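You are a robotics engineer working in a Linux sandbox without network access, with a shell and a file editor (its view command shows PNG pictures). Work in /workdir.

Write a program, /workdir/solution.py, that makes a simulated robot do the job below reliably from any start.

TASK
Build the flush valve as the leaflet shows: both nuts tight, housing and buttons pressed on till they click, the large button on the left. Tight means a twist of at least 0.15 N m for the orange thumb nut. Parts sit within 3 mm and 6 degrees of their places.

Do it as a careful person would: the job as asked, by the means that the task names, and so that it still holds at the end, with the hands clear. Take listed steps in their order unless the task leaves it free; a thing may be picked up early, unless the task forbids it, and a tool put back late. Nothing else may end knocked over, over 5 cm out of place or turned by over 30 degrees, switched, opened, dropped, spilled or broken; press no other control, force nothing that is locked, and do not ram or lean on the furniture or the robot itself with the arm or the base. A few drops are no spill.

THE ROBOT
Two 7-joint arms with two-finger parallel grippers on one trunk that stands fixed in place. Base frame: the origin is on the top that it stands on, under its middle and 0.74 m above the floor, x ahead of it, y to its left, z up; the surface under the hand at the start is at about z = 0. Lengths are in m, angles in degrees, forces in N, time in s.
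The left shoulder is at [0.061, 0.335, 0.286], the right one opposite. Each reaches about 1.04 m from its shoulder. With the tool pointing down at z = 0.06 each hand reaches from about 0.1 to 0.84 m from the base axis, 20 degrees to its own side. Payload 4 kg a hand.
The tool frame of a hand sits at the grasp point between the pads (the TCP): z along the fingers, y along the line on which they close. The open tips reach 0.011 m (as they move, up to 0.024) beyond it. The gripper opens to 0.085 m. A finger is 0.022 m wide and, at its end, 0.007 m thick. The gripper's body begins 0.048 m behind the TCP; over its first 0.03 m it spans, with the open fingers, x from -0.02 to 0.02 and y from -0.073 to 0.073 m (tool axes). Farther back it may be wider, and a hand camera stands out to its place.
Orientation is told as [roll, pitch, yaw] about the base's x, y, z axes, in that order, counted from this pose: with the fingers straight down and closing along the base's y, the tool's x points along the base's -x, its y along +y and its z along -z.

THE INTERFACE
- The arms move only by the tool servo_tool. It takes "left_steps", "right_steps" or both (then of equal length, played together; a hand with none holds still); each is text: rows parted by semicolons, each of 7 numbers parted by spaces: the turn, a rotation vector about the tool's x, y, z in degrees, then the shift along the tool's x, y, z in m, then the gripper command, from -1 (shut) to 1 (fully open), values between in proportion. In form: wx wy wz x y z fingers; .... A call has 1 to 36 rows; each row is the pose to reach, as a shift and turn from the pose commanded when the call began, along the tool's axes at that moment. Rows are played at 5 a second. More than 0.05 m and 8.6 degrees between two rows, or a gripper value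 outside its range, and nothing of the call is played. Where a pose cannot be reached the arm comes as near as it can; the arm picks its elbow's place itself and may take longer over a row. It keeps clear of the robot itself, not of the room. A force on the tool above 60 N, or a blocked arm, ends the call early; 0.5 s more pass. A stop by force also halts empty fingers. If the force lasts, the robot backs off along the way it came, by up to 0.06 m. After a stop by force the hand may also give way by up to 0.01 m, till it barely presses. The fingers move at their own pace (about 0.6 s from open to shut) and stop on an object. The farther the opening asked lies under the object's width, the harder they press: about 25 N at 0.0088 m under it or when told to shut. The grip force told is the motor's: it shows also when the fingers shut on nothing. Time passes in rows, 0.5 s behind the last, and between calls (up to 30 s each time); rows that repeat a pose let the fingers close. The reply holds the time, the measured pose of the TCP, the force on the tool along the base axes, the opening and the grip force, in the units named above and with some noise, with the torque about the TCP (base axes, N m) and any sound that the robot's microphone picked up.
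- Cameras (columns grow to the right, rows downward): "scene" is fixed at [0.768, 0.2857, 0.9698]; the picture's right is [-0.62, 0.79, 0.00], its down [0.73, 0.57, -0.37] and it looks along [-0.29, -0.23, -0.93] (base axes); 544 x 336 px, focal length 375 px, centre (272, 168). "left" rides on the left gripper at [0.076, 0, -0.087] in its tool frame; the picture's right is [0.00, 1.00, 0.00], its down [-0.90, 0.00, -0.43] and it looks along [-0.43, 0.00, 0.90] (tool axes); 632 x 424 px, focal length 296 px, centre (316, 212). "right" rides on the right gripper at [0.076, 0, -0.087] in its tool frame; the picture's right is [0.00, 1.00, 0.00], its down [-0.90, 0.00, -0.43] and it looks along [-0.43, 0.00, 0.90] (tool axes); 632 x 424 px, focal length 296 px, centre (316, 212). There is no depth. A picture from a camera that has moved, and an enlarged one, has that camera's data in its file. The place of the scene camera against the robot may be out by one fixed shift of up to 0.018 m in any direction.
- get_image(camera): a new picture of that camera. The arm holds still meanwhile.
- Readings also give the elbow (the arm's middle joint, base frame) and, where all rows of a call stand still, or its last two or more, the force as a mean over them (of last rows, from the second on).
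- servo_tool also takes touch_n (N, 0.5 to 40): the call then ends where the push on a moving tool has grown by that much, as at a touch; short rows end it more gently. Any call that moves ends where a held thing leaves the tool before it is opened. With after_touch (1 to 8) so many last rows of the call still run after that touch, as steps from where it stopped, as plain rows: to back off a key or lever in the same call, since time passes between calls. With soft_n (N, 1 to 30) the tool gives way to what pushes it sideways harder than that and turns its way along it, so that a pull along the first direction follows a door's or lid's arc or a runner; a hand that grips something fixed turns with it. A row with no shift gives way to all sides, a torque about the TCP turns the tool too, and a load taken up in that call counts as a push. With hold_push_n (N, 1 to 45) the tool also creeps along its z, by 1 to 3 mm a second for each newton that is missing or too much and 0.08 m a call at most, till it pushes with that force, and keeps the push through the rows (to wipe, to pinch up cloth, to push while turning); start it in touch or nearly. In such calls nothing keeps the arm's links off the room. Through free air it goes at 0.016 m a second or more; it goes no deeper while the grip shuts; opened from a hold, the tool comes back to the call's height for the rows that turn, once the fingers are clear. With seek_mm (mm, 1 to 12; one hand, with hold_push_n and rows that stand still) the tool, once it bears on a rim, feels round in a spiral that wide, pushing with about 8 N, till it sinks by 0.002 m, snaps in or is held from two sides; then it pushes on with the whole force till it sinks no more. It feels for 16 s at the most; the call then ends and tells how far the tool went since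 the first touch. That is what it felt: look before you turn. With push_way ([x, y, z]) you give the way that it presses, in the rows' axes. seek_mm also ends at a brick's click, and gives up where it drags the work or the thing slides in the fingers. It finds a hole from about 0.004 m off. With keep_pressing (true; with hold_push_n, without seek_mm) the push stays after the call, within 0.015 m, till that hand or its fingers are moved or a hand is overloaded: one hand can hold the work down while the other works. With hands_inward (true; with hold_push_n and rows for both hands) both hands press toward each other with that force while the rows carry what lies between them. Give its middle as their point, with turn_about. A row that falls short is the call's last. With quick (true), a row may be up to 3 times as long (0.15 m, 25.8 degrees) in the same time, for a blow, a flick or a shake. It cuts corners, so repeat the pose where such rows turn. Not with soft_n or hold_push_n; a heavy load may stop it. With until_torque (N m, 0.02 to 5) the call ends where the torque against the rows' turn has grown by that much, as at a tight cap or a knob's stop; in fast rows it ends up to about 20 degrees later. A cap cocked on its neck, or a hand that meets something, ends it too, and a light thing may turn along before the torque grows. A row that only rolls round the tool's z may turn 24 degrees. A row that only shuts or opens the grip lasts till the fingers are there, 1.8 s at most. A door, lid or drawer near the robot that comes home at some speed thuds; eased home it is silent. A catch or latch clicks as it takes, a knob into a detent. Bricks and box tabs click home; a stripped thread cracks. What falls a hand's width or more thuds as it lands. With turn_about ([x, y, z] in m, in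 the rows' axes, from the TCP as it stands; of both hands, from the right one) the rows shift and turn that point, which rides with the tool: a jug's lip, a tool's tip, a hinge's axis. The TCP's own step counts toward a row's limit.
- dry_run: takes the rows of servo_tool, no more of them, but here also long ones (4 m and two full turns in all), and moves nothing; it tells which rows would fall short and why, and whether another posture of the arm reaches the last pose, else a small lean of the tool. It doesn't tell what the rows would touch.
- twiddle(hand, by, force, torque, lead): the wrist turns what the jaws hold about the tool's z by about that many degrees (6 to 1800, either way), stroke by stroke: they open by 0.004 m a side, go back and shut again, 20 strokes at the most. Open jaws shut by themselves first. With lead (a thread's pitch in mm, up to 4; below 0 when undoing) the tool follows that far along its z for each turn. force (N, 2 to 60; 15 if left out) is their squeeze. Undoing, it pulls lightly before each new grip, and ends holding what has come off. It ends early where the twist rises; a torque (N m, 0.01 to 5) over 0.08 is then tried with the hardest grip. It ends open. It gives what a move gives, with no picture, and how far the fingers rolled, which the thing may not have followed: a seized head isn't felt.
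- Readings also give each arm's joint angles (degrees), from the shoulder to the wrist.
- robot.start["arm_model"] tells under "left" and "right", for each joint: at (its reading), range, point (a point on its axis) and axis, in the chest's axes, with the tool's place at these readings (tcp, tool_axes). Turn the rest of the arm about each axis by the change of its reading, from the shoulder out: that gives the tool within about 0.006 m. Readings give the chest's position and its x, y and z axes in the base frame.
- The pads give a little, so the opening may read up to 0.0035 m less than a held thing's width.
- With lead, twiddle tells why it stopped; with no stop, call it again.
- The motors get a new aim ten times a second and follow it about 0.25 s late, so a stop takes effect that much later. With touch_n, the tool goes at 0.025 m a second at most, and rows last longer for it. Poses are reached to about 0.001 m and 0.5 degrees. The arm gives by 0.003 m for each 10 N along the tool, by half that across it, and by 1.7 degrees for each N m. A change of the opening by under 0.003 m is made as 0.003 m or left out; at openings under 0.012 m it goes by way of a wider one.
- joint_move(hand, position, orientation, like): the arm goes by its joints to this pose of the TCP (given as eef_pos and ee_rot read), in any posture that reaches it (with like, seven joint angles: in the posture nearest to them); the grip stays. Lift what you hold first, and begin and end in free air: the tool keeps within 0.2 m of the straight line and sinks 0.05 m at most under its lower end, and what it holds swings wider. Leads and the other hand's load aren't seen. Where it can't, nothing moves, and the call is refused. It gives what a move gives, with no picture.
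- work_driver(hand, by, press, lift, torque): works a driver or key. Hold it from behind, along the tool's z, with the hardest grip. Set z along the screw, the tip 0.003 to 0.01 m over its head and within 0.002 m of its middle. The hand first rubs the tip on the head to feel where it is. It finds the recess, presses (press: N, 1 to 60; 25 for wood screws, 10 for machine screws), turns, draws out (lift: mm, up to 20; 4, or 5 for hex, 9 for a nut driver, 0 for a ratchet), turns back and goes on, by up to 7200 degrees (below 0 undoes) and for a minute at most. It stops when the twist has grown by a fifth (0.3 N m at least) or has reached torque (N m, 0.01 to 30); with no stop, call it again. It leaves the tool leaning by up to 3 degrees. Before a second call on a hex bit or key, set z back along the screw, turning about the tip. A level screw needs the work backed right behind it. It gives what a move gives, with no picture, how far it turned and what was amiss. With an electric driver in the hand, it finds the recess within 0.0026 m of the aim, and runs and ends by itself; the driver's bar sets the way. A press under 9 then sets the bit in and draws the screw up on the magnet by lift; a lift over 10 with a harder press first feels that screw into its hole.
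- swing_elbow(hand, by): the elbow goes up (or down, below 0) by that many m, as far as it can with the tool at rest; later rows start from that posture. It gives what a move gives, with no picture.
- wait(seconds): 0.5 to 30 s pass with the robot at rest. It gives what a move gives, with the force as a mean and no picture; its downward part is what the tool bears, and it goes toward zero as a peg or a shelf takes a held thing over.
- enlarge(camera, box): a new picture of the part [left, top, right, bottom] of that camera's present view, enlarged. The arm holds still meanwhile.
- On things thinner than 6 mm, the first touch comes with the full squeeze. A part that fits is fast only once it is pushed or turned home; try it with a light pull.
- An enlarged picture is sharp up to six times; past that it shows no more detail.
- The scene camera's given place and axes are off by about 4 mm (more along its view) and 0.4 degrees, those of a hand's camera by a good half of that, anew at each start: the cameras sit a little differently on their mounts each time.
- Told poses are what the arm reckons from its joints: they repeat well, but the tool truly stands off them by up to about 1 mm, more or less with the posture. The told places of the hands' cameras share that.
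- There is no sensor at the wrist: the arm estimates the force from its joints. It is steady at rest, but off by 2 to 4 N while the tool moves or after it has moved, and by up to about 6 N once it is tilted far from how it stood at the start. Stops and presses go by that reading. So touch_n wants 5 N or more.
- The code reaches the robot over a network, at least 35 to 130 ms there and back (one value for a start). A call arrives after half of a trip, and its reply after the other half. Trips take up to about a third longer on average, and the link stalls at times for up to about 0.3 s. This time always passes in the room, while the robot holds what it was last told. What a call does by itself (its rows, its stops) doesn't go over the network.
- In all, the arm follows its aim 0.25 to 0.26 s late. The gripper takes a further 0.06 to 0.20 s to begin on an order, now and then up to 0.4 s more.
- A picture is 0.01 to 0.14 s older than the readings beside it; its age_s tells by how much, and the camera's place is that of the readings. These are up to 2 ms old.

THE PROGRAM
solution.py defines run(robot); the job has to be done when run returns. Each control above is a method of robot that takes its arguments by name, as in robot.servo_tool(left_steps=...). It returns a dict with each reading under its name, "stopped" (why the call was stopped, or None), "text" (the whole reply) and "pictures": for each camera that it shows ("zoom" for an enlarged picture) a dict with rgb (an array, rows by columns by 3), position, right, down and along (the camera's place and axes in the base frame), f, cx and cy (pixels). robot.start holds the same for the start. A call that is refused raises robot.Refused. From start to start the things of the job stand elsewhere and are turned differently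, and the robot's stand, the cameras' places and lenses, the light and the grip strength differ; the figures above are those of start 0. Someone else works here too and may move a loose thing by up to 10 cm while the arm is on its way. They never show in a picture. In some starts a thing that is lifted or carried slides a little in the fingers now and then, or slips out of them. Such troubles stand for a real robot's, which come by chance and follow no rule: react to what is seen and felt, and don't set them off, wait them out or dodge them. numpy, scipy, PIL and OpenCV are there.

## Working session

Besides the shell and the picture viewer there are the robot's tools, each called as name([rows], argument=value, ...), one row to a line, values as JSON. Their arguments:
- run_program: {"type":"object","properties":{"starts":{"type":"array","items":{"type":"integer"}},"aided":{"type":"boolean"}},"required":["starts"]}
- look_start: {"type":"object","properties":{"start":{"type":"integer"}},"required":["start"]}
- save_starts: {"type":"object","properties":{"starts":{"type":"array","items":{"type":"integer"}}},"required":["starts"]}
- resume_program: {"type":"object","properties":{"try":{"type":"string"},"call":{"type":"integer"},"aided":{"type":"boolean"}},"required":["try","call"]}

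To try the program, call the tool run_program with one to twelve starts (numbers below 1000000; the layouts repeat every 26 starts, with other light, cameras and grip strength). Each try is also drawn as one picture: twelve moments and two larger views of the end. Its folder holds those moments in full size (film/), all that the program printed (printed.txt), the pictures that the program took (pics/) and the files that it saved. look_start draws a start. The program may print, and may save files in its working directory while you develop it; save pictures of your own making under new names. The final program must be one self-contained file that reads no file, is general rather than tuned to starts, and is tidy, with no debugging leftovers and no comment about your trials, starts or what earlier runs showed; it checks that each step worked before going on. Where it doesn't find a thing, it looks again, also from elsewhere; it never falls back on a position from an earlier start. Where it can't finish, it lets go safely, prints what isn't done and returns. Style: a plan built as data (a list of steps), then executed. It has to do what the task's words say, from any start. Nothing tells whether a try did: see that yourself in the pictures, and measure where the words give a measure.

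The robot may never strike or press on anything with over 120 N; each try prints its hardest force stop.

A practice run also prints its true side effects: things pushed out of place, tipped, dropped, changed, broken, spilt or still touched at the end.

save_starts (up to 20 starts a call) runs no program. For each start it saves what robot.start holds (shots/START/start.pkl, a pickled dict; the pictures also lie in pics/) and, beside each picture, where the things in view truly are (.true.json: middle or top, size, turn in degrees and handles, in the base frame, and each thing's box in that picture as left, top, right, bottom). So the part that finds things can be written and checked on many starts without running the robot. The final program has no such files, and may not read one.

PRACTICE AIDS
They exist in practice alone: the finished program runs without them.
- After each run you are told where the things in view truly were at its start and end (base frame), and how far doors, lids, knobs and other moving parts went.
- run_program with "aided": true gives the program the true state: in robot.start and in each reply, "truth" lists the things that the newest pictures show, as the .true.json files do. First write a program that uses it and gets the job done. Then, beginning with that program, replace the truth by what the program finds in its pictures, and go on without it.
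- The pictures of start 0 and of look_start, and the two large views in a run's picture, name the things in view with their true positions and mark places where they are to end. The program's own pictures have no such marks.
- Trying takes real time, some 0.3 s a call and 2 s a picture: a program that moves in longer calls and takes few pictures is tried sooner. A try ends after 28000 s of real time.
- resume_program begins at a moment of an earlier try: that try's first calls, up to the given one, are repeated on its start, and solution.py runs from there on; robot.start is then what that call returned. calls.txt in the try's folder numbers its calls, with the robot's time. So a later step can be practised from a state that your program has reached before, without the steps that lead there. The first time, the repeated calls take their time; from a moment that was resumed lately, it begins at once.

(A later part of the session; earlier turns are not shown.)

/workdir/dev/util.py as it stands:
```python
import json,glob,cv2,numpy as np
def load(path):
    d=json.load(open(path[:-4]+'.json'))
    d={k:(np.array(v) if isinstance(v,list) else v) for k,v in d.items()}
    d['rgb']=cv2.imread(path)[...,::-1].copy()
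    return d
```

```bash
cd /workdir; cat src/p3*; cat src/p4*
```

```text
# ---------------------------------------------------------------- matching shapes to pictures

class View:
    """A picture with its camera's place, and the hand and load that hide some of it."""

    def __init__(self, picture, mount, hand, load=None):
        axes = np.column_stack([picture[key] for key in ("right", "down", "along")])
        self.told = Pose(1000 * np.array(picture["position"]), Rotation.from_matrix(axes).as_matrix())
        self.pose, self.hand, self.load = self.told @ mount, hand, load
        self.f, self.centre = picture["f"], np.array([picture["cx"], picture["cy"]]) - 0.5
        self.rgb = cv2.GaussianBlur(picture["rgb"].astype(np.float32), (0, 0), 0.8)
        self.size = np.array(self.rgb.shape[1::-1])
        self.tones = 16 * np.sqrt(self.rgb + 4)
        self.grain = max(0.4, np.median(norm(self.tones[::3, 2::3] - self.tones[::3, :-2:3])) / 2)

    @cached_property
    def field(self):
        return edge_field(self.tones, self.grain)

    @cached_property
    def open_view(self):
        """For every fourth pixel, 1 where the hand leaves the view free."""
        pixels = np.mgrid[:self.size[1]:4, :self.size[0]:4][::-1].transpose(1, 2, 0)
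        rays = np.dstack([(pixels - self.centre) / self.f, np.ones(pixels.shape[:2])])
        shown = self.shows(self.pose.apply(300 * rays))
        return cv2.erode(np.float32(shown), np.ones((5, 5)), borderValue=0)

    def project(self, points):
        seen = self.pose.local(points)
        return self.f * seen[..., :2] / np.maximum(seen[..., 2:], 1) + self.centre

    def slopes(self, points):
        """The pixels by which each point moves for a millimetre along each base axis."""
        seen = self.pose.local(points)
        rows = self.pose.R.T[:2] - (seen[..., :2] / seen[..., 2:])[..., None] * self.pose.R[:, 2]
        return rows * (self.f / seen[..., 2])[..., None, None]

    def shows(self, points, things=()):
        pixels = self.project(points)
        shown = ((pixels > 3) & (pixels < self.size - 4)).all(-1)
        for thing in filter(None, (self.hand, self.load, *things)):
            shown[shown] = ~thing.hides(points[shown], self.pose.p)
        return shown


def sample(image, pixels):
    pixels = np.clip(pixels, -1e4, 1e4).astype(np.float32)
    return cv2.remap(image, pixels[..., 0], pixels[..., 1], cv2.INTER_LINEAR,
                     borderMode=cv2.BORDER_REPLICATE)


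def edge_field(tones, grain):
    """How clear an edge is at each pixel, as a vector at twice the angle of its normal."""
    down, right = np.gradient(tones, axis=(0, 1))
    xx, yy, xy = (cv2.GaussianBlur(term.sum(-1), (0, 0), 0.7)
                  for term in (right * right, down * down, right * down))
    return np.dstack([xx - yy, 2 * xy]) / (xx + yy + (4 * grain) ** 2)[..., None]


def doubled(ways):
    """Directions in the form that edge_field gives them."""
    x, y = ways.T[:2]
    return np.column_stack([x * x - y * y, 2 * x * y])


class Edges:
    """The points on a thing's edges that a view ought to show."""

    def __init__(self, thing, view, others=()):
        points, ways = thing.edges(view.pose.p)
        shown = view.shows(points, (thing, *others))
        shown &= abs((ways * unit(points - view.pose.p)).sum(1)) < 0.97
        self.view, self.points, self.count = view, points[shown], int(shown.sum())
        slopes = view.slopes(self.points)
        self.along = unit(np.einsum("nij,nj->ni", slopes, ways[shown]))
        self.across = self.along[:, ::-1] * (1, -1)
        self.gradient = np.einsum("ni,nij->nj", self.across, slopes)
        self.scale = norm(self.gradient)

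    def motion(self, frame):
        """By how many pixels each edge moves sideways as its point is nudged in this frame."""
        moment = np.radians(np.cross(self.points - frame.p, self.gradient))
        return np.hstack([self.gradient @ frame.R, moment @ frame.R])

    def match(self, reach):
        """For each point, the pixels to the likeliest edge within reach, and how clear that is."""
        reach = np.maximum(reach * self.scale, 1.0)[:, None]
        span = min(np.ceil(2 * reach.max()) + 2, 40)
        steps = np.arange(-span, span + 0.1, 0.5)
        scan = self.view.project(self.points)[:, None] + steps[:, None] * self.across[:, None]
        profile = np.mean([sample(self.view.tones, scan + k * self.along[:, None])
                           for k in (-2, -1, 0, 1, 2)], axis=0)
        rise = norm(profile[:, 2:] - profile[:, :-2]) / self.view.grain
        before, peak, after, steps = rise[:, :-2], rise[:, 1:-1], rise[:, 2:], steps[2:-2]
        merit = (peak >= np.maximum(before, after)) * peak / (peak + 12)
        best = np.arange(self.count), (merit * np.exp(-0.5 * (steps / reach) ** 2)).argmax(1)
        before, peak, after = before[best], peak[best], after[best]
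        nudge = 0.25 * (before - after) / np.minimum(before - 2 * peak + after, -1e-6)
        return steps[best[1]] + np.clip(nudge, -0.5, 0.5), peak ** 4 / (peak ** 4 + 2.5 ** 4)

    def equations(self, reach):
        """The offsets with their weights and with the spread that a true match has."""
        offsets, clear = self.match(reach)
        spread = np.hypot(0.35, 0.2 * self.scale)
        return offsets, clear / spread ** 2 / max(1, self.count / 30), np.maximum(
            spread, 0.5 * reach * self.scale)


def edges_of(thing, views, others=()):
    return [edges for edges in (Edges(thing, view, others) for view in views) if edges.count >= 8]


def robust_step(motions, equations, drift, slack):
    """The least-squares step that heeds only edges which agree, held back by a prior."""
    offsets, weights, spread = map(np.concatenate, zip(*equations))
    motions, firmness = np.vstack(motions), 1 / np.maximum(slack, 1e-3) ** 2
    step = np.zeros(len(slack))
    for _ in range(5):
        trust = weights / (1 + ((offsets - motions @ step) / (2 * spread)) ** 2) ** 2
        step = np.linalg.solve(motions.T * trust @ motions + np.diag(firmness),
                               motions.T * trust @ offsets - firmness * drift)
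    return step


REACHES = (1.2, 0.9, 0.6, 0.45, 0.35)


def refine(thing, views, slack, others=(), frame=None):
    """The thing moved until its edges lie on those seen; slack is how freely, along each axis."""
    frame, twist, fitted = frame or thing.pose, np.zeros(6), thing
    for reach in REACHES:
        sights = edges_of(fitted, views, others)
        if sights:
            twist += robust_step([edges.motion(frame.nudged(twist)) for edges in sights],
                                 [edges.equations(reach) for edges in sights], twist, np.array(slack))
            fitted = thing.moved(frame, twist)
    return fitted


def search(thing, views, spans, others=(), frame=None):
    """The thing at the best of a grid of poses that reaches this far along each axis."""
    frame, sights = frame or thing.pose, edges_of(thing, views, others)
    if not sights:
        return thing
    points = frame.local(np.vstack([edges.points for edges in sights]))
    levers = [np.radians(norm(np.delete(points, axis, 1)).mean()) for axis in range(3)]
    lengths = np.array(spans) * [1, 1, 1, *levers]
    pitch = max(0.7, (np.prod(2 * lengths[lengths > 0]) / 4000) ** (1 / np.count_nonzero(lengths)))
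    twists = np.array(list(product(*(np.linspace(-span, span, 2 * int(np.ceil(length / pitch)) + 1)
                                     for span, length in zip(spans, lengths)))))
    turns, scores = frame.R @ rotation(twists[:, 3:]), 0
    for edges in sights:
        few = slice(None, None, 1 + edges.count // 150)
        points = frame.local(edges.points[few]) @ turns.swapaxes(1, 2) + frame.apply(twists[:, None, :3])
        field = cv2.GaussianBlur(edges.view.field, (0, 0), 0.35 * pitch * edges.scale.mean())
        scores += (sample(field, edges.view.project(points)) * doubled(edges.across[few])).sum((1, 2))
    return thing.moved(frame, twists[np.argmax(scores)])


def support(thing, views, others=()):
    """The share of the thing's edges that the views bear out."""
    shares = []
    for edges in edges_of(thing, views, others):
        offsets, _ = edges.match(0.5)
        pixels = edges.view.project(edges.points) + offsets[:, None] * edges.across
        clear = (sample(edges.view.field, pixels[None])[0] * doubled(edges.across)).sum(1)
        shares += list(np.maximum(clear, 0) * (abs(offsets) < np.hypot(0.8, 0.5 * edges.scale)))
    return np.sum(shares) / max(len(shares), 25)


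def rough_mount(thing, views):
    """The camera's shift on its mount, from where each view by itself puts the thing."""
    rows = [np.hstack([-view.told.R, np.eye(3)[:, :2]]) for view in views]
    seen = [search(thing, [view], (9, 9, 14, 0, 0, 0)).pose.p - thing.pose.p for view in views]
    shifts = np.linalg.lstsq(np.vstack([*rows, 0.1 * np.eye(5)]), np.r_[np.ravel(seen), [0] * 5],
                             rcond=None)[0]
    thing.pose = thing.pose.shifted(*shifts[3:])
    return Pose(shifts[:3])


def calibrate(things, views, mount):
    """How the camera sits on its mount, from several views of things of known height."""
    slack = np.array([3, 3, 6, 0.3, 0.3, 0.3] + [5, 5, 0, 0, 0, 3] * len(things))
    for reach in (2, 1.5) + REACHES:
        motions, equations = [], []
        for view in views:
            view.pose = view.told @ mount
        for k, thing in enumerate(things):
            for edges in edges_of(thing, views, [other for other in things if other is not thing]):
                motion = np.zeros((edges.count, len(slack)))
                motion[:, :6] = -edges.motion(edges.view.pose)
                motion[:, 6 * k + 6:6 * k + 12] = edges.motion(thing.pose)
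                motions.append(motion)
                equations.append(edges.equations(reach))
        drift = np.pad(Pose().twist_to(mount), (0, 6 * len(things)))
        steps = robust_step(motions, equations, drift, slack).reshape(-1, 6)
        mount = mount.nudged(steps[0])
        for thing, step in zip(things, steps[1:]):
            thing.pose = thing.pose.nudged(step)
    return mount


# ---------------------------------------------------------------- finding the parts

HUES = {"red": (-15, 15), "orange": (15, 39), "yellow": (39, 72), "green": (98, 165),
        "blue": (190, 245)}
SHADES = {"black": (0, 0.85), "grey": (0.3, 1.4), "white": (0.9, np.inf)}
CELL = 1.5
SQUARE = np.mgrid[-240:240:CELL, -240:240:CELL].transpose(1, 2, 0)


def colour_at(points, views, things):
    seen = [sample(view.rgb, view.project(points)[None])[0][view.shows(points, things)]
            for view in views]
    return np.median(np.vstack(seen), axis=0) if sum(map(len, seen)) else np.full(3, 128.0)


def surface_colour(thing, views, others):
    solid = thing.kind.solids[0]
    skin = np.vstack([solid.outline(solid.low, 2.5), solid.outline(solid.high, 2.5),
                      solid.outline((solid.low + solid.high) / 2)])
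    return colour_at(thing.pose.apply(skin[:, :3]), views, (thing, *others))


def has_hue(thing, views, others):
    """Whether the thing's surface shows the hue of its kind, or none if that has none."""
    colour = surface_colour(thing, views, others)
    hue, saturation, _ = cv2.cvtColor(np.float32([[colour]]), cv2.COLOR_RGB2HSV)[0, 0]
    if thing.kind.colour not in HUES:
        return saturation < 0.5
    low, high = HUES[thing.kind.colour]
    return saturation > 0.24 and (hue - low) % 360 < high - low


def has_shade(thing, views, others):
    """Whether the thing is as light or dark against the board around it as its kind is."""
    low, high = SHADES.get(thing.kind.colour, (0, np.inf))
    around = circle((*thing.middle[:2], BOARD), thing.kind.radius + 12)[:, :3]
    board = colour_at(around, views, (thing, *others)).mean()
    return low * board < surface_colour(thing, views, others).mean() < high * board


def is_there(thing, views, others, enough=0.45):
    return support(thing, views, others) > enough and has_hue(thing, views, others)


def is_apart(thing, others):
    """Whether the thing's middle lies clear of the other things."""
    for other in others:
        point = other.pose.local(thing.middle[None])
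        if any(solid.distance(point)[0] < 4 and solid.low - 2 < point[0, 2] < solid.high + 2
               for solid in other.kind.solids):
            return False
    return True


def resting(kind, tilt, yaw):
    """A thing that rests on the origin."""
    thing = Thing(kind, upright((0, 0, 0), yaw) @ pitched(tilt))
    return Thing(kind, thing.pose.shifted(*-thing.middle[:2], -thing.hull[:, 2].min()))


def stencils(thing):
    """The spectra of the thing's level edges as seen from above, for its chief heights."""
    eye = thing.middle + 200 * UP
    points, ways = thing.edges(eye)
    shown = ~thing.hides(points, eye) & (abs(ways[:, 2]) < 0.6)
    points, ways = points[shown], unit(ways[shown, :2])
    layers = np.rint(points[:, 2] / 6)
    for layer in sorted(set(layers), key=lambda layer: -(layers == layer).sum())[:3]:
        own, stencil = layers == layer, np.zeros(SQUARE.shape[:2], np.complex64)
        np.add.at(stencil, tuple(np.rint(points[own, :2].T / CELL).astype(int)),
                  doubled(ways[own]) @ (1, -1j) / len(points))
        yield points[own, 2].mean(), fft2(stencil).conj()


class Overview:
    """What several views show of the square of the table around a point."""

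    def __init__(self, views, centre):
        self.views, self.grid, self.spectra = views, SQUARE + centre[:2], {}

    def spectrum(self, height):
        """Of the edges that the views agree on at about this height, seen from above."""
        height = 2 * round(height / 2)
        if height not in self.spectra:
            points = np.dstack([self.grid, np.full(SQUARE.shape[:2], height)])
            total, weight = 0, 0.3
            for view in self.views:
                pixels = view.project(points)
                free = sample(view.open_view, pixels / 4)[..., None]
                total += free * edge_field(sample(view.tones, pixels), 1.5 * view.grain)
                weight += free
            field = cv2.GaussianBlur(total / weight, (0, 0), 0.6)
            self.spectra[height] = fft2(np.complex64(field @ (1, 1j)))
        return self.spectra[height]

    def guesses(self, kind, levels, tilt=0, count=30):
        """The things of this kind and tilt, resting at one of these heights, that match best."""
        span = kind.period if tilt in (0, 180) else 360
        yaws = np.arange(0, span or 1, 200 / norm(resting(kind, tilt, 0).hull[:, :2]).max())
        best, choice = np.full(SQUARE.shape[:2], -np.inf), np.zeros(SQUARE.shape)
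        for yaw in yaws:
            layers = list(stencils(resting(kind, tilt, yaw)))
            for level in levels:
                score = ifft2(sum(self.spectrum(level + z) * stencil for z, stencil in layers)).real
                choice[score > best] = yaw, level
                best = np.maximum(best, score)
        peaks = np.argwhere(best >= cv2.dilate(best, np.ones((13, 13))))
        for i, j in peaks[np.argsort(-best[tuple(peaks.T)])[:count]]:
            yaw, level = choice[i, j]
            yield Thing(kind, resting(kind, tilt, yaw).pose.shifted(*self.grid[i, j], level))

    def likely(self, kind, levels, others, tilt=0):
        """The three best guesses that stand apart from the other things and have the right colour."""
        return [thing for thing in self.guesses(kind, levels, tilt)
                if is_apart(thing, others) and has_hue(thing, self.views, others)
                and has_shade(thing, self.views, others)][:3]

    def ranked(self, things, others):
        """Those of the things that the views bear out, the best first."""
        return sorted((thing for thing in things if is_apart(thing, others)
                       and is_there(thing, self.views, others, 0.3)),
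                      key=lambda thing: -support(thing, self.views, others))

    def standing(self, kind, others=()):
        """The matches for a part that stands as it was laid out."""
        return self.ranked([locate(thing, self.views, others)
                            for thing in self.likely(kind, [kind.rests], others)], others)

    def strays(self, kind, levels, others):
        """The matches for a part that may lie in any way."""
        return self.ranked([polish(thing, self.views, others) for tilt in kind.tilts
                            for thing in self.likely(kind, levels, others, tilt)], others)


def locate(thing, views, others=(), span=3):
    """The thing fitted to the views by sliding it over what it rests on, within the span."""
    frame, turns = Pose(thing.middle), bool(thing.kind.period or thing.pose.tilt > 4)
    if span:
        thing = search(thing, views, (span, span, 0, 0, 0, turns * min(1.5 * span, 15)), others, frame)
    return refine(thing, views, (3, 3, 0, 0, 0, 2 * turns), others, frame)


def polish(thing, views, others):
    """The thing fitted to the views, free to rise and to tilt."""
    spans = np.array([6, 6, 8, 16, 16, 10 * bool(thing.kind.period)])
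    for share in (1, 0.35):
        thing = search(thing, views, share * spans, others, Pose(thing.middle, thing.pose.R))
    return refine(thing, views, 0.3 * spans, others, Pose(thing.middle, thing.pose.R))


def steadied(part):
    """The part without the slight tilt and the slight height over its rest that a fit leaves."""
    kind, pose = part.kind, part.pose
    if pose.tilt < 4:
        z = next((level for level in (0, BOARD, kind.rests) if abs(level - pose.p[2]) < 2.5), pose.p[2])
        return Thing(kind, upright((*part.middle[:2], z), pose.yaw if kind.period else 0))
    if kind.period:
        return part
    return Thing(kind, upright(pose.p, np.degrees(np.arctan2(pose.R[1, 2], pose.R[0, 2])))
                 @ pitched(pose.tilt))
```

```bash
cd /workdir; cat src/p5*; cat src/p6*
```

```text
# ---------------------------------------------------------------- the hands

TOOL_AXES = np.array([-1, 1, -1])       # from a hand's upright axes to those of its tool
WIDE_OPEN = 85
CRUISE = 265                            # height of the TCP at which an empty hand clears the kit


class Hand:
    """One arm. Its pose is upright when the fingers point down and close along the base's y."""

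    def __init__(self, robot, name):
        self.robot, self.name, self.side = robot, name, 1 if name == "left" else -1
        self.mount = Pose()
        self.load = None        # what it holds, posed in its own axes
        self.clicked = False    # whether a snap was heard since it took hold
        self.read(robot.start)
        self.aim, self.asked = self.pose, min(self.opening, WIDE_OPEN)

    def read(self, reply):
        def own(key):
            return np.array(reply[f"{self.name}_{key}"], float)

        turn = Rotation.from_euler("xyz", own("ee_rot"), degrees=True).as_matrix()
        self.pose = Pose(1000 * own("eef_pos"), turn)
        self.opening = 1000 * float(own("grip_width"))
        self.wrist_yaw = 180 - self.side * own("joint angles")[6]
        self.clicked |= "snap" in str(reply.get("heard"))

    @property
    def held(self):
        return self.load and Thing(self.load.kind, self.pose @ self.load.pose)

    @property
    def height(self):
        """That of the load's foot over the board."""
        return self.held.pose.p[2] - BOARD

    def play(self, poses, **options):
        """Runs one call through these poses. Tells whether it ended at a touch."""
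        fingers = np.clip(2 * self.asked / WIDE_OPEN - 1, -1, 1)
        rows = []
        for pose in poses:
            shift, turn = self.aim.twist_to(pose).reshape(2, 3) * TOOL_AXES
            rows.append(" ".join(f"{value:.5f}" for value in (*turn, *shift / 1000, fingers)))
        reply = self.robot.servo_tool(**{f"{self.name}_steps": ";".join(rows)}, **options)
        self.read(reply)
        goal, stopped = poses[-1], reply["stopped"] or ""
        touched = "as much as was asked" in stopped
        if touched or "hold_push_n" in options:
            self.aim = self.pose if "seek_mm" in options else goal.at_height(self.pose.p[2])
        elif stopped or norm(goal.p - self.pose.p) > 12:
            self.aim = self.pose
        else:
            self.aim = goal.nudged(0.25 * goal.twist_to(self.pose))
        if "left the tool" in stopped:
            self.load = None
            raise Setback("the part slipped out of the fingers")
        if not touched and "hold_push_n" not in options and self.aim is self.pose:
            raise Setback(f"the {self.name} arm did not get where it was sent: {stopped}")
        return touched

    def move(self, goal, stride=40, **options):
        """Goes straight to the goal, turning the way that keeps the wrist within its range."""
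        start = self.aim
        first = self.wrist_yaw + wrapped(start.yaw - self.wrist_yaw)
        last = first + wrapped(goal.yaw - first)
        if abs(last - first) > 20:
            last = goal.yaw % 360
        leans = [rotation_vector(pose.R @ rotation(-UP * pose.yaw)) for pose in (start, goal)]
        turn = abs(last - first) + norm(leans[1] - leans[0])
        count = int(np.ceil(max(norm(goal.p - start.p) / stride, turn / 7.5, 1)))
        poses = [Pose(start.p + share * (goal.p - start.p),
                      rotation(leans[0] + share * (leans[1] - leans[0]))
                      @ rotation(UP * (first + share * (last - first))))
                 for share in np.arange(1, count + 1) / count]
        rows = 22 if turn > 165 else 36
        return any(self.play(poses[k:k + rows], **options) for k in range(0, count, rows))

    def settle(self, goal, stride=40):
        """Goes to the goal and makes up for it once if it ends clearly off."""
        self.move(goal, stride)
        if norm((self.pose.p - goal.p)[:2]) > 0.6:
            self.move(goal)

    def rise(self, height, stride=40):
        if self.aim.p[2] < height - 1:
            self.move(self.aim.at_height(height), stride)

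    def travel(self, goal, height=CRUISE):
        """Goes to the goal by way of a height at which nothing is in the way."""
        self.rise(height)
        if goal.p[2] < height - 1:
            self.move(goal.at_height(height))
        self.move(goal)

    def grip(self, opening):
        self.asked = opening
        self.play([self.aim])

    def lower(self, height, touch):
        """Lowers the load's foot toward this height over the board, till it meets this force."""
        return self.move(self.aim.at_height(self.pose.p[2] + height - self.height), 4, touch_n=touch)

    def release(self):
        """Lets go of the load, if any, and rises clear."""
        if self.load or self.asked < self.opening - 3:
            self.load = None
            self.grip(self.opening + 7)
        if self.aim.p[2] < CRUISE:
            self.move(self.aim.shifted(z=25), stride=10)
        self.rise(CRUISE)

    def twiddle(self, torque, lead):
        """Screws on what lies between the fingers. Tells whether it has come tight."""
        reply = self.robot.twiddle(hand=self.name, by=1800, force=15, torque=torque, lead=lead)
        self.read(reply)
        self.aim, self.asked, self.load = self.pose, self.opening, None
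        return "rose to the torque" in reply["text"]

    def park(self):
        place = upright((450, 420 * self.side, 340), 180)
        if norm(self.pose.p - place.p) > 20:
            self.travel(place)

    def look(self, points=None):
        """A new view: all that the camera sees, or enlarged to the part around these points."""
        body = Thing(gripper(self.opening), self.pose)
        box = self.box_around(points) if points is not None else None
        if box:
            picture = self.robot.enlarge(camera=self.name, box=box)["pictures"]["zoom"]
        else:
            picture = self.robot.get_image(camera=self.name)["pictures"][self.name]
        view = View(picture, self.mount, body, self.held)
        if points is None:
            self.lens = view.f, view.centre, view.size, self.pose.inverse() @ view.told
        return view

    def box_around(self, points):
        f, centre, size, place = self.lens
        seen = (self.pose @ place @ self.mount).local(points)
        pixels = np.clip(f * seen[:, :2] / np.maximum(seen[:, 2:], 1) + centre, 0, size)
        low, high = pixels.min(0) - 18, pixels.max(0) + 18
        share = max(*((high - low) / size), 0.3)
        if share > 0.85:
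            return None
        corner = np.clip((low + high - share * size) / 2, 0, (1 - share) * size)
        return [int(value) for value in (*corner, *(corner + share * size))]


def viewpoint(point, yaw, height=CRUISE, ahead=0, aside=0):
    """The hand's pose with its camera over the point, or so far ahead or aside of it."""
    return upright((*point[:2], height), yaw) @ Pose((-CAMERA_PLACE[0] - ahead, aside, 0))


# ---------------------------------------------------------------- the plan

@dataclass(frozen=True, eq=False)
class Step:
    """One part to fit. Heights are over the board, and those of the part are of its foot."""
    kind: Kind
    action: str         # the method of Job that brings it home
    host: Kind          # what it goes onto
    entry: float        # the height at which it meets that
    home: float         # the height at which it belongs
    x: float = 0        # along the host
    lead_in: float = 8  # how far below the entry it is surely on
    floor: float = 135  # the TCP can go no lower; from there the part slides by itself


# The seat's x runs from left to right for someone who faces the leaflet.
PLAN = [
    Step(SEAL, "slide_on", SEAT, entry=45.3, home=40, floor=70.7),
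    Step(TUBE, "slide_on", SEAT, entry=45.3, home=29),
    Step(BLUE_FLOAT, "slide_on", TUBE, entry=178, home=51),
    Step(GUIDE_BRIDGE, "slide_on", SEAT, entry=178, home=88),
    Step(SLEEVE, "slide_on", SEAT, entry=178, home=96, x=-STUD),
    Step(SLEEVE, "slide_on", SEAT, entry=178, home=96, x=STUD),
    Step(GREEN_FLOAT, "slide_on", TUBE, entry=178, home=96),
    Step(TOP_BRIDGE, "slide_on", SEAT, entry=178, home=156),
    Step(NUT, "screw_on", SEAT, entry=178, home=164, x=STUD, lead_in=4),
    Step(NUT, "screw_on", SEAT, entry=178, home=164, x=-STUD, lead_in=4),
    Step(HOUSING, "press_on", TOP_BRIDGE, entry=180, home=164, lead_in=5),
    Step(LARGE_BUTTON, "press_on", HOUSING, entry=192, home=185, x=LARGE_HOLE, lead_in=3),
    Step(SMALL_BUTTON, "press_on", HOUSING, entry=192, home=185, x=SMALL_HOLE, lead_in=3),
]
TIGHT = 0.28            # N m, with a margin over the 0.15 that is asked
THREAD_PITCH = 1.25
PRESSES = (16, 22, 28)  # N, tried in turn till the part clicks
ATTEMPTS = 10           # for each step
```

```bash
cd /workdir; cat src/p7*; cat dev/debug.py; cat dev/t_ov.py
```

```text
# ---------------------------------------------------------------- the job

YAWS = np.arange(60, 301, 7.5)      # of a hand, well within the range of either wrist


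def without(things, *left_out):
    return [thing for thing in things if thing not in left_out]


def roomiest(poses, opening, things, yaw):
    """Of these poses of a hand, the one with the most room around it, and then nearest this yaw."""
    return min(poses, key=lambda pose: crowding(pose, opening, things) + abs(pose.yaw % 360 - yaw) / 100
               + max(abs(pose.yaw % 360 - 180) - 122, 0))


def grips(part):
    """The poses in which a hand can hold the part."""
    kind = part.kind
    grasped = part.pose.apply(UP * kind.tips)
    centre = (*grasped[:2], max(grasped[2], BOARD + 2) + fingertip(kind.width))
    yaws = part.pose.yaw + np.array([0, 180]) if kind.period else YAWS
    return [upright(centre, yaw) @ Pose((0, kind.aside, 0)) for yaw in yaws]


def as_gripped(hand, part):
    """The part in the hand's axes, as the pads have centred and squared it."""
    kind, pose = part.kind, hand.pose.inverse() @ part.pose
    lean = np.degrees(np.arcsin(pose.R[0, 2]))
    turn = 180 * round(pose.yaw / 180) if kind.period else 0
    return Thing(kind, Pose((pose.p[0], -kind.aside, pose.p[2]),
                            rotation([0, lean, 0]) @ rotation(UP * turn)))


def holding(hand, place, yaw):
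    """The hand's pose, as near this yaw as the load's shape allows, with the load at this place."""
    yaw, period = yaw + hand.load.pose.yaw, hand.load.kind.period
    yaw += wrapped(place.yaw - yaw, period) if period else 0
    return upright(place.p, yaw) @ hand.load.pose.inverse()


class Job:
    def __init__(self, robot):
        self.setbacks = Setback, robot.Refused
        self.left, self.right = self.hands = Hand(robot, "left"), Hand(robot, "right")
        self.seat = None
        self.loose = []     # the parts that lie on the board
        self.fitted = {}    # for each finished step, its part
        self.vacated = []   # the places where parts lay, and their holders may still stand

    @property
    def valve(self):
        return [self.seat, *self.fitted.values()]

    @property
    def things(self):
        return self.valve + self.loose

    def call_on(self, hand):
        """The hand, once the other one is out of its way."""
        without(self.hands, hand)[0].park()
        return hand

    def hand_for(self, point):
        beside = point[1] - self.seat.pose.p[1]
        if abs(beside) < STUD + 20:
            return self.call_on(min(self.hands, key=lambda hand: norm(hand.pose.p - point)))
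        return self.call_on(self.left if beside > 0 else self.right)

    def host(self, step):
        return next(thing for thing in self.valve if thing.kind is step.host)

    def place(self, step, height):
        """The pose of the step's part at this height on its way home."""
        host = self.host(step).pose
        spot = host.apply((step.x, 0, BOARD + step.entry - host.p[2]))
        yaw = self.seat.pose.yaw + wrapped(host.yaw - self.seat.pose.yaw, 180)
        return upright((*spot[:2], BOARD + height), yaw)

    def carrying_height(self, hand):
        """The height of the TCP at which the load passes over everything."""
        top = max(thing.outline[:, 2].max() for thing in self.things)
        return max(top + 20 + hand.pose.p[2] - hand.held.pose.p[2], 235)

    # ------------------------------------------------------------ looking round

    def survey(self, hand):
        """Finds the seat and the parts on this hand's side, and sets its camera right by them."""
        self.call_on(hand).asked = WIDE_OPEN
        for x, y in ((560, 100), (560, -100), (560, 300), (680, 100), (450, 100)):
            hand.travel(viewpoint((x, y * hand.side), 180, 350))
            views = [hand.look()]
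            if seat := find(SEAT, views):
                break
        else:
            raise Setback("the valve seat was not found")
        self.seat = seat = Thing(SEAT, upright(seat.pose.p, seat.pose.yaw % 180))
        for yaw, ahead in ((90, 0), (180, 100), (270, 0))[::hand.side]:
            hand.move(viewpoint(seat.pose.p, yaw, 285, ahead))
            views.append(hand.look(seat.hull))
        hand.mount = calibrate([seat], views, rough_mount(seat, views))
        for x, y, yaw in ((0, 200, 180 + 90 * hand.side), (70, 290, 180), (70, 150, 180)):
            hand.move(viewpoint(seat.pose.p + (x, y * hand.side, 0), yaw))
            views.append(hand.look())
        parts, known = [], [thing.kind for thing in self.loose]
        for kind in sorted((step.kind for step in PLAN), key=lambda kind: -kind.radius):
            if kind in known:
                known.remove(kind)
            elif part := find(kind, views[-3:], self.things + parts,
                              lambda thing: (thing.middle - seat.middle)[1] * hand.side > 0):
                parts.append(part)
        hand.mount = calibrate([seat, *parts], views, hand.mount)
        self.loose += parts

    def hunt(self, kind, near):
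        """Looks for a part that is not where it was: first near that place, then all round."""
        seat = self.seat.pose.p
        for place in (near, *(seat + (x, y, 0) for x in (0, 130) for y in (-220, 0, 220))):
            hand, views = self.hand_for(place), []
            hand.asked = WIDE_OPEN
            for ahead, aside in ((100, 50), (40, -50)):
                hand.travel(viewpoint(place, 180, CRUISE + 20, ahead, aside))
                views.append(hand.look())
            if part := find(kind, views, self.things):
                self.loose.append(locate(part, views, self.things, 3, kind.rests - BOARD + 0.5))
                return self.loose[-1]
        raise Setback(f"the {kind.name} was not found")

    def move_valve(self, pose):
        change = pose @ self.seat.pose.inverse()
        for thing in self.valve:
            thing.pose = change @ thing.pose

    def follow_seat(self, views):
        """Updates the valve's place from these views. Tells whether they show it."""
        others = without(self.things, self.seat)
        seat = locate(self.seat, views, others, span=4)
        if support(seat, views, others) < 0.4:
            return False
        self.move_valve(seat.pose)
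        return True

    def regain_seat(self, hand, height):
        """Finds the valve again after it has been moved."""
        was = self.seat.pose
        for aside in (80, -80):
            hand.travel(viewpoint(was.p, 180, height + 40, 60, aside), height)
            views = [hand.look()]
            for guess in guesses(SEAT, views, 3):
                self.move_valve(upright(guess.pose.p, was.yaw + wrapped(guess.pose.yaw - was.yaw, 180)))
                if self.follow_seat(views):
                    return
        self.move_valve(was)
        raise Setback("the valve was not found")

    def regard_load(self, hand, view):
        """Updates how the part sits in the fingers: as it did, or where it has slid."""
        held, others, view.load = hand.held, self.valve, None
        turn = 0.5 * bool(held.kind.period)
        steady = refine(search(held, [view], (2, 1, 0, 0, 0, 0), others, hand.pose),
                        [view], (1, 0.5, 0.2, 0, 0.2, turn), others, hand.pose)
        slid = refine(search(held, [view], (7, 0, 12, 0, 10, 0), others, hand.pose),
                      [view], (1, 0.5, 2, 0, 1, turn), others, hand.pose)
        seen = slid if support(slid, [view], others) > support(steady, [view], others) + 0.12 else steady
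        if not is_there(seen, [view], others, 0.35):
            raise Setback(f"the {held.kind.name} does not show between the fingers")
        hand.load = Thing(held.kind, hand.pose.inverse() @ seen.pose)
        view.load = hand.held

    def inspect(self, hand, step):
        """The step's part as it is seen at its place or on the way there, or None."""
        home, high = (Thing(step.kind, self.place(step, z)) for z in (step.home, step.entry))
        hand.asked, views = WIDE_OPEN, []
        for yaw in (150, 210):
            hand.travel(viewpoint(home.pose.p, yaw, CRUISE, 110))
            views.append(hand.look(np.vstack([home.hull, high.hull])))
        for height in np.arange(step.home, step.entry + 8, 10):
            part = search(Thing(step.kind, self.place(step, height)), views, (3, 3, 6, 0, 0, 0), self.valve)
            part = refine(part, views, (2, 2, 3, 1, 1, 2 * bool(step.kind.period)), self.valve)
            if is_there(part, views, self.valve):
                return part
        return None

    # ------------------------------------------------------------ taking and leaving a part

    def take_hold(self, hand, part):
        """Grips the part, looking again at each stage of the way. Tells whether it was there."""
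        kind, others, views = part.kind, without(self.things, part), []
        hand.asked = opening = kind.width + (9 if kind.aside else 16)
        yaw = roomiest(grips(part), opening, others, 180).yaw

        def grip():
            return min(grips(part), key=lambda pose: abs(wrapped(pose.yaw - yaw)))

        def still_there(span, rise):
            views.append(hand.look(part.hull))
            seen = locate(part, views[-1:], others, span)
            if norm(seen.pose.p - part.pose.p) > span - 1 or not is_there(seen, views[-1:], others):
                return False
            part.pose = locate(seen, views, others, 0, rise).pose
            return True

        hand.travel(viewpoint(part.middle, yaw))
        if not still_there(8, 0):
            return False
        hand.travel(grip().at_height(part.pose.p[2] + kind.height + fingertip(opening) + 25))
        if not still_there(3.5, 0.5):
            return False
        hand.move(grip().at_height(hand.aim.p[2] - 15))
        if hand.move(grip(), stride=8, touch_n=10):
            raise Setback(f"the fingers met something at the {kind.name}")
        if not still_there(3.5, 0.5):
            return False
        hand.grip(0)
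        if abs(hand.opening - kind.width) > 3.5:
            raise Setback(f"the fingers did not close on the {kind.name}")
        hand.load, hand.clicked = as_gripped(hand, part), False
        return True

    def lay_down(self, hand):
        """Stands the load on the freest spot of the board."""
        taken = np.vstack([thing.outline for thing in self.things + self.vacated])[:, :2]
        spots = self.seat.pose.p + list(product(range(-90, 111, 20), range(-280, 281, 20), [0]))
        spot = max(spots[(spots - self.seat.pose.p)[:, 1] * hand.side >= 0],
                   key=lambda spot: norm(taken - spot[:2]).min())
        place = upright(spot, self.seat.pose.yaw)
        goal = roomiest([holding(hand, place, yaw) for yaw in YAWS], hand.opening + 8, self.things, 180)
        height = self.carrying_height(hand)
        hand.travel(goal.at_height(height), height)
        hand.lower(-5, 7)
        part = Thing(hand.load.kind, upright((*hand.held.pose.p[:2], BOARD), hand.held.pose.yaw))
        self.loose.append(part)
        hand.release()

    # ------------------------------------------------------------ fitting a part

    def line_up(self, hand, step):
        """Brings the load just over what it goes onto."""
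        host, height = self.host(step), self.carrying_height(hand)
        for _ in range(3):
            lowest = self.place(step, max(step.home, step.let_go))
            yaw = roomiest([holding(hand, lowest, yaw) for yaw in YAWS], step.kind.width + 8,
                           self.valve, hand.pose.yaw % 360).yaw
            hand.travel(viewpoint(lowest.p, yaw, height, aside=60 * (step.kind.radius > 50)), height)
            views = [hand.look(np.vstack([self.seat.hull, host.hull]))]
            if self.follow_seat(views):
                break
            self.regain_seat(hand, height)
        else:
            raise Setback("the valve does not show clearly")
        hand.travel(holding(hand, self.place(step, step.entry + 18), yaw), height)
        mouth = self.place(step, step.entry).apply(circle((0, 0, 0), 40)[:, :3])
        views.append(hand.look(np.vstack([hand.held.hull, mouth])))
        self.regard_load(hand, views[-1])
        views[0].load = Thing(step.kind, views[0].hand.pose @ hand.load.pose)
        if host is self.seat:
            self.follow_seat(views)
        else:
            host.pose = locate(host, views, without(self.valve, host), 2, 0.5).pose
        hand.settle(holding(hand, self.place(step, step.entry + 3), yaw))

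    def enter(self, hand, step):
        """Starts the load onto its host, feeling for the way if it catches."""
        inside = max(step.entry - step.lead_in, step.let_go)
        for attempt in range(3):
            if attempt or hand.height > inside + 1 or self.off_axis(hand.held, step) > 4:
                self.line_up(hand, step)
                hand.lower(inside - 2, 7)
            if hand.height > inside + 1:
                hand.lower(inside - 2, 6)
            if hand.height > inside + 1:
                hand.play([hand.aim] * 2, hold_push_n=9, seek_mm=3 + attempt)
            if hand.height < inside + 1:
                return
        raise Setback(f"the {step.kind.name} does not go on")

    def off_axis(self, part, step):
        return norm((part.pose.p - self.place(step, 0).p)[:2])

    def slide_on(self, hand, step):
        """Lowers the part till it rests, or as far as the hand can follow it."""
        end = step.let_go or step.home
        for touch in (8, 10, 12):
            if step.let_go and hand.height < end + 1:
                return
            hand.lower(step.let_go or end - 5, touch)
            if hand.height < end + 1.5:
                return
        raise Setback(f"the {step.kind.name} sticks on its way down")

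    def screw_on(self, hand, step):
        hand.lower(step.home, 6)
        home = hand.pose.p[2] - hand.height + step.home
        for _ in range(6):
            if hand.twiddle(TIGHT, THREAD_PITCH) and hand.pose.p[2] < home + 2.5:
                return
            level = max(hand.pose.p[2], home)
            hand.move(upright(self.place(step, level - BOARD).p, hand.pose.yaw))
        raise Setback("the nut does not come tight")

    def press_on(self, hand, step):
        for force in (14, 14):
            if not hand.clicked:
                hand.lower(step.home - 6, force)
        if not hand.clicked:
            raise Setback(f"the {step.kind.name} does not click")

    # ------------------------------------------------------------ running the plan

    def next_part(self, step, near):
        """The part for this step: the one already on its way home, or a loose one."""
        if near is not None:
            place = self.place(step, step.home).p
            if norm((near - place)[:2]) < 40 and (part := self.inspect(self.hand_for(near), step)):
                return part
            return self.hunt(step.kind, near)
        return min((thing for thing in self.loose if thing.kind is step.kind), default=None,
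                   key=lambda thing: norm(thing.pose.p - self.seat.pose.p)
                   ) or self.hunt(step.kind, self.seat.pose.p)

    def is_home(self, part, step):
        return (self.off_axis(part, step) < 2.8 and part.pose.tilt < 5
                and -4 < part.pose.p[2] - BOARD - step.home < 2)

    def fit(self, hand, part, step):
        """Takes the part and brings it home. Returns it as it is seen there."""
        loose = part in self.loose
        self.loose = without(self.loose, part)
        if not self.take_hold(hand, part):
            raise Setback(f"the {step.kind.name} is not where it was")
        if loose:
            self.vacated.append(part)
            hand.move(hand.aim.shifted(z=25), stride=10)
            self.regard_load(hand, hand.look(hand.held.hull))
        self.enter(hand, step)
        getattr(self, step.action)(hand, step)
        hand.release()
        part = self.inspect(hand, step)
        if not (part and self.is_home(part, step)):
            raise Setback(f"the {step.kind.name} does not sit at its place")
        return part

    def carry_out(self, step):
        near = None     # where the part was last had, if it has got away
        for _ in range(ATTEMPTS):
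            part = self.next_part(step, near)
            if step.action == "slide_on" and self.is_home(part, step):
                break
            hand = self.hand_for(part.pose.p)
            try:
                part = self.fit(hand, part, step)
                break
            except self.setbacks as setback:
                print(f"Trying again: {setback}.")
                near = self.clear(hand)
        else:
            raise Setback(f"the {step.kind.name} could not be fitted")
        self.fitted[step] = part

    def clear(self, hand):
        """Frees the hand after a setback. Returns where its part is to be looked for, if lost."""
        if hand.load:
            self.lay_down(hand)
            return None
        hand.release()
        return hand.pose.p


def run(robot):
    job = Job(robot)
    try:
        job.survey(job.left)
        job.survey(job.right)
        for step in PLAN:
            job.carry_out(step)
        print("The valve is built.")
    except job.setbacks as setback:
        missing = [step.kind.name for step in PLAN if step not in job.fitted]
        print(f"Stopped: {setback}. Not fitted: {', '.join(missing)}.")
    for hand in job.hands:
        hand.park()


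# ---- development log (not part of the final program)
import time as _time, pickle as _pickle
np.set_printoptions(precision=1, suppress=True, linewidth=200)
_LOG = open('log.txt', 'w'); _S = {'t': 0, 'n': 0, 'truth': []}; _REC = []
def log(*a): print(f"{_S['t']:.0f} #{_S['n']}", *a, file=_LOG, flush=True)
_KEY = {'valve seat': 'valve seat', 'seal': 'seal', 'overflow tube': 'overflow', 'large float': 'blue', 'small float': 'green', 'guide bridge': 'yellow', 'top bridge': 'black top', 'spacer sleeve': 'sleeve', 'thumb nut': 'nut', 'button housing': 'housing', 'large button': 'large chrome', 'small button': 'small chrome'}
def _err(t):
    if t is None: return 'NONE'
    c = [u for u in _S['truth'] if _KEY[t.kind.name] in u['name']]
    if not c: return f'at {t.pose.p} tilt {t.pose.tilt:.1f}'
    u = min(c, key=lambda u: norm(np.array(u['centre']) * 1e3 - t.middle))
    return f"at {t.pose.p} tilt {t.pose.tilt:.1f} err {t.middle - np.array(u['centre']) * 1e3} truetilt {u['tilt']}"
class _Robot:
    def __init__(s, r): s.r = r; s.start = r.start; s.Refused = r.Refused
    def __getattr__(s, n):
        def f(**k):
            r = getattr(s.r, n)(**k); _S['n'] += 1; _S['t'] = r.get('time', _S['t'])
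            if 'pictures' in r and r['pictures']: _S['truth'] = r.get('truth', [])
            side = k.get('hand') or ('left' if 'left_steps' in k else 'right')
            opt = {a: b for a, b in k.items() if 'steps' not in a}
            if n in ('servo_tool', 'twiddle') and (opt or r['stopped'] or r.get('heard')):
                extra = {a: b for a, b in r.items() if a not in ('text', 'truth', 'pictures', 'time') and not a.startswith(('left', 'right', 'chest', 'stopped'))}
                log('    ', n, *opt.values(), np.array(r[side + '_eef_pos']) * 1e3, 'F', np.array(r[side + '_wrist_force']), (r['stopped'] or '').split(': ')[-1][:30], extra or '', r['text'][:110].replace('\n', ' ') if 'seek_mm' in k or n == 'twiddle' else '')
            return r
        return f
def _wrap(owner, name, after):
    g = owner.__dict__[name] if isinstance(owner, type) else owner[name]
    st = isinstance(g, staticmethod); g = g.__func__ if st else g
    def f(*a, **k):
        try: r = g(*a, **k)
        except Exception as e:
            log('  !', name, repr(e)); raise
        after(r, *a, **k); return r
    if isinstance(owner, type): setattr(owner, name, staticmethod(f) if st else f)
    else: owner[name] = f
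def _look(v, h, *a):
    _REC.append(dict(n=_S['n'], hand=h.name, pose=(h.pose.p, h.pose.R), w=h.opening, mount=(h.mount.p, h.mount.R), load=h.load and (h.load.kind.name, h.load.pose.p, h.load.pose.R), truth=_S['truth'],
                     things=[(t.kind.name, t.pose.p, t.pose.R) for t in (_S['job'].things if _S['job'].seat else [])]))
    _pickle.dump(_REC, open('rec.pkl', 'wb'))
_wrap(Hand, 'look', _look)
_wrap(Job, '__init__', lambda r, j, *a: _S.update(job=j))
_wrap(globals(), 'is_there', lambda r, t, v, o, e=0: log('    see', t.kind.name, r, f'{support(t, v, o):.2f}', _err(t)))
_wrap(Job, 'survey', lambda r, j, h: log('SURVEY', h.name, Pose().twist_to(h.mount), j.seat.pose.p, len(j.loose)))
_wrap(Job, 'follow_seat', lambda r, j, v: log('    seat', r, f'{support(j.seat, v, without(j.things, j.seat)):.2f}', j.seat.pose.p, f'{j.seat.pose.yaw:.2f}'))
def _true(k, near):
    c = [u for u in _S['truth'] if _KEY[k.name] in u['name']]
    return min(c, key=lambda u: norm(np.array(u['centre']) * 1e3 - near)) if c else None
def _regard(r, j, h, v):
    u = _true(h.load.kind, h.held.middle); g = _S['grip'].middle
    log('  load', h.load.kind.name, 'moved', h.load.middle - g, f'{h.load.pose.tilt:.1f}', 'true', u and h.pose.local(np.array(u['centre']) * 1e3) - g, u and u['tilt'], f'w {h.opening:.1f}')
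_wrap(Job, 'regard_load', _regard)
_wrap(globals(), 'as_gripped', lambda r, h, p: _S.update(grip=r) or log('  grip', p.kind.name, f'yaw {h.pose.yaw:.0f}', h.pose.local(p.pose.p)))
_wrap(Job, 'line_up', lambda r, j, h, s: log('  lined', f'yaw {h.pose.yaw:.0f}', j.place(s, 0).p[:2], 'off', (h.held.pose.p - j.place(s, 0).p)[:2]))
_wrap(Hand, 'lower', lambda r, h, z, t: log('  lower', h.load.kind.name, f'to {z:.1f} got {h.height:.1f}', r))
_wrap(Job, 'inspect', lambda r, j, h, s: log('  inspect', s.kind.name, r and j.place(s, s.home).twist_to(r.pose)))
_wrap(Job, 'fit', lambda r, j, h, p, s: log('DONE', s.kind.name))
_run = run
def run(robot):
    _run(_Robot(robot))
import sys,glob,pickle,time; sys.path[:0]=['dev','.']
from util import load
for f in ('p1_geometry','p2_kit','p3_vision','p4_find'): exec(open(f'src/{f}.py').read())
np.set_printoptions(precision=2,suppress=True,linewidth=170)
def handpose(pic):
    ax=np.column_stack([pic[k] for k in('right','down','along')]); c,s=0.9023,0.4311
    cam=np.array([[0,1,0],[c,0,s],[s,0,-c]]).T
    R=Rotation.from_matrix(ax@cam.T).as_matrix(); return Pose(np.array(pic['position'])*1000-R@CAMERA_PLACE,R)
def mkview(f,mount=Pose(),w=85):
    pic=load(f); v=View(pic,mount,Thing(gripper(w),handpose(pic))); v.raw=pic['rgb']; return v
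def draw(v,things,others=(),sc=1):
    im=cv2.resize(v.raw[...,::-1],None,fx=sc,fy=sc,interpolation=cv2.INTER_CUBIC)
    for t in things:
        e=Edges(t,v,[o for o in (*things,*others) if o is not t])
        if not e.count: continue
        off,cl=e.match(0.5); ok=(cl>.5)&(abs(off)<np.hypot(.7,.5*e.scale))
        for p,o in zip(v.project(e.points),ok): cv2.circle(im,tuple(np.round(((p+.5)*sc-.5)*16).astype(int)),18,(0,255,0) if o else (255,0,255),-1,cv2.LINE_AA,4)
    return im
def mont(ims,cols,path='/tmp/a.png',sc=1):
    ims=list(ims)
    while len(ims)%cols: ims.append(ims[0]*0)
    cv2.imwrite(path,cv2.resize(np.vstack([np.hstack(ims[i:i+cols]) for i in range(0,len(ims),cols)]),None,fx=sc,fy=sc,interpolation=cv2.INTER_AREA))
import json
NAMES={'valve seat':SEAT,'seal':SEAL,'overflow':TUBE,'blue':BLUE_FLOAT,'green':GREEN_FLOAT,'yellow':GUIDE_BRIDGE,'black top':TOP_BRIDGE,'sleeve':SLEEVE,'nut':NUT,'housing':HOUSING,'large chrome':LARGE_BUTTON,'small chrome':SMALL_BUTTON}
def truths(T):
    return [Thing(k,upright((t['centre'][0]*1e3,t['centre'][1]*1e3,t['foot_top_z'][0]*1e3),t['yaw'])) for t in T for n,k in NAMES.items() if n in t['name']]
def survey(s,h):
    F=[f for f in sorted(glob.glob(f'runs/019_start{s}/pics/*.png')) if '/000_' not in f][7*h:7*h+7]
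    return [mkview(f) for f in F],truths(json.load(open(f'runs/019_start{s}/truth.json')))
KINDS={k.name:k for k in NAMES.values()}
def record(run):
    R=pickle.load(open(f'runs/{run}/rec.pkl','rb')); F=[f for f in sorted(glob.glob(f'runs/{run}/pics/*.png')) if '/000_' not in f][-len(R):]
    for r,f in zip(R,F): r['f']=f
    return {r['n']:r for r in R}
def rview(r):
    pic=load(r['f']); v=View(pic,Pose(*r['mount']),Thing(gripper(r['w']),Pose(*r['pose']))); v.raw=pic['rgb']
    v.things=[Thing(KINDS[n],Pose(p,R)) for n,p,R in r['things']]
    v.held=r['load'] and Thing(KINDS[r['load'][0]],v.hand.pose@Pose(*r['load'][1:]))
    return v
```

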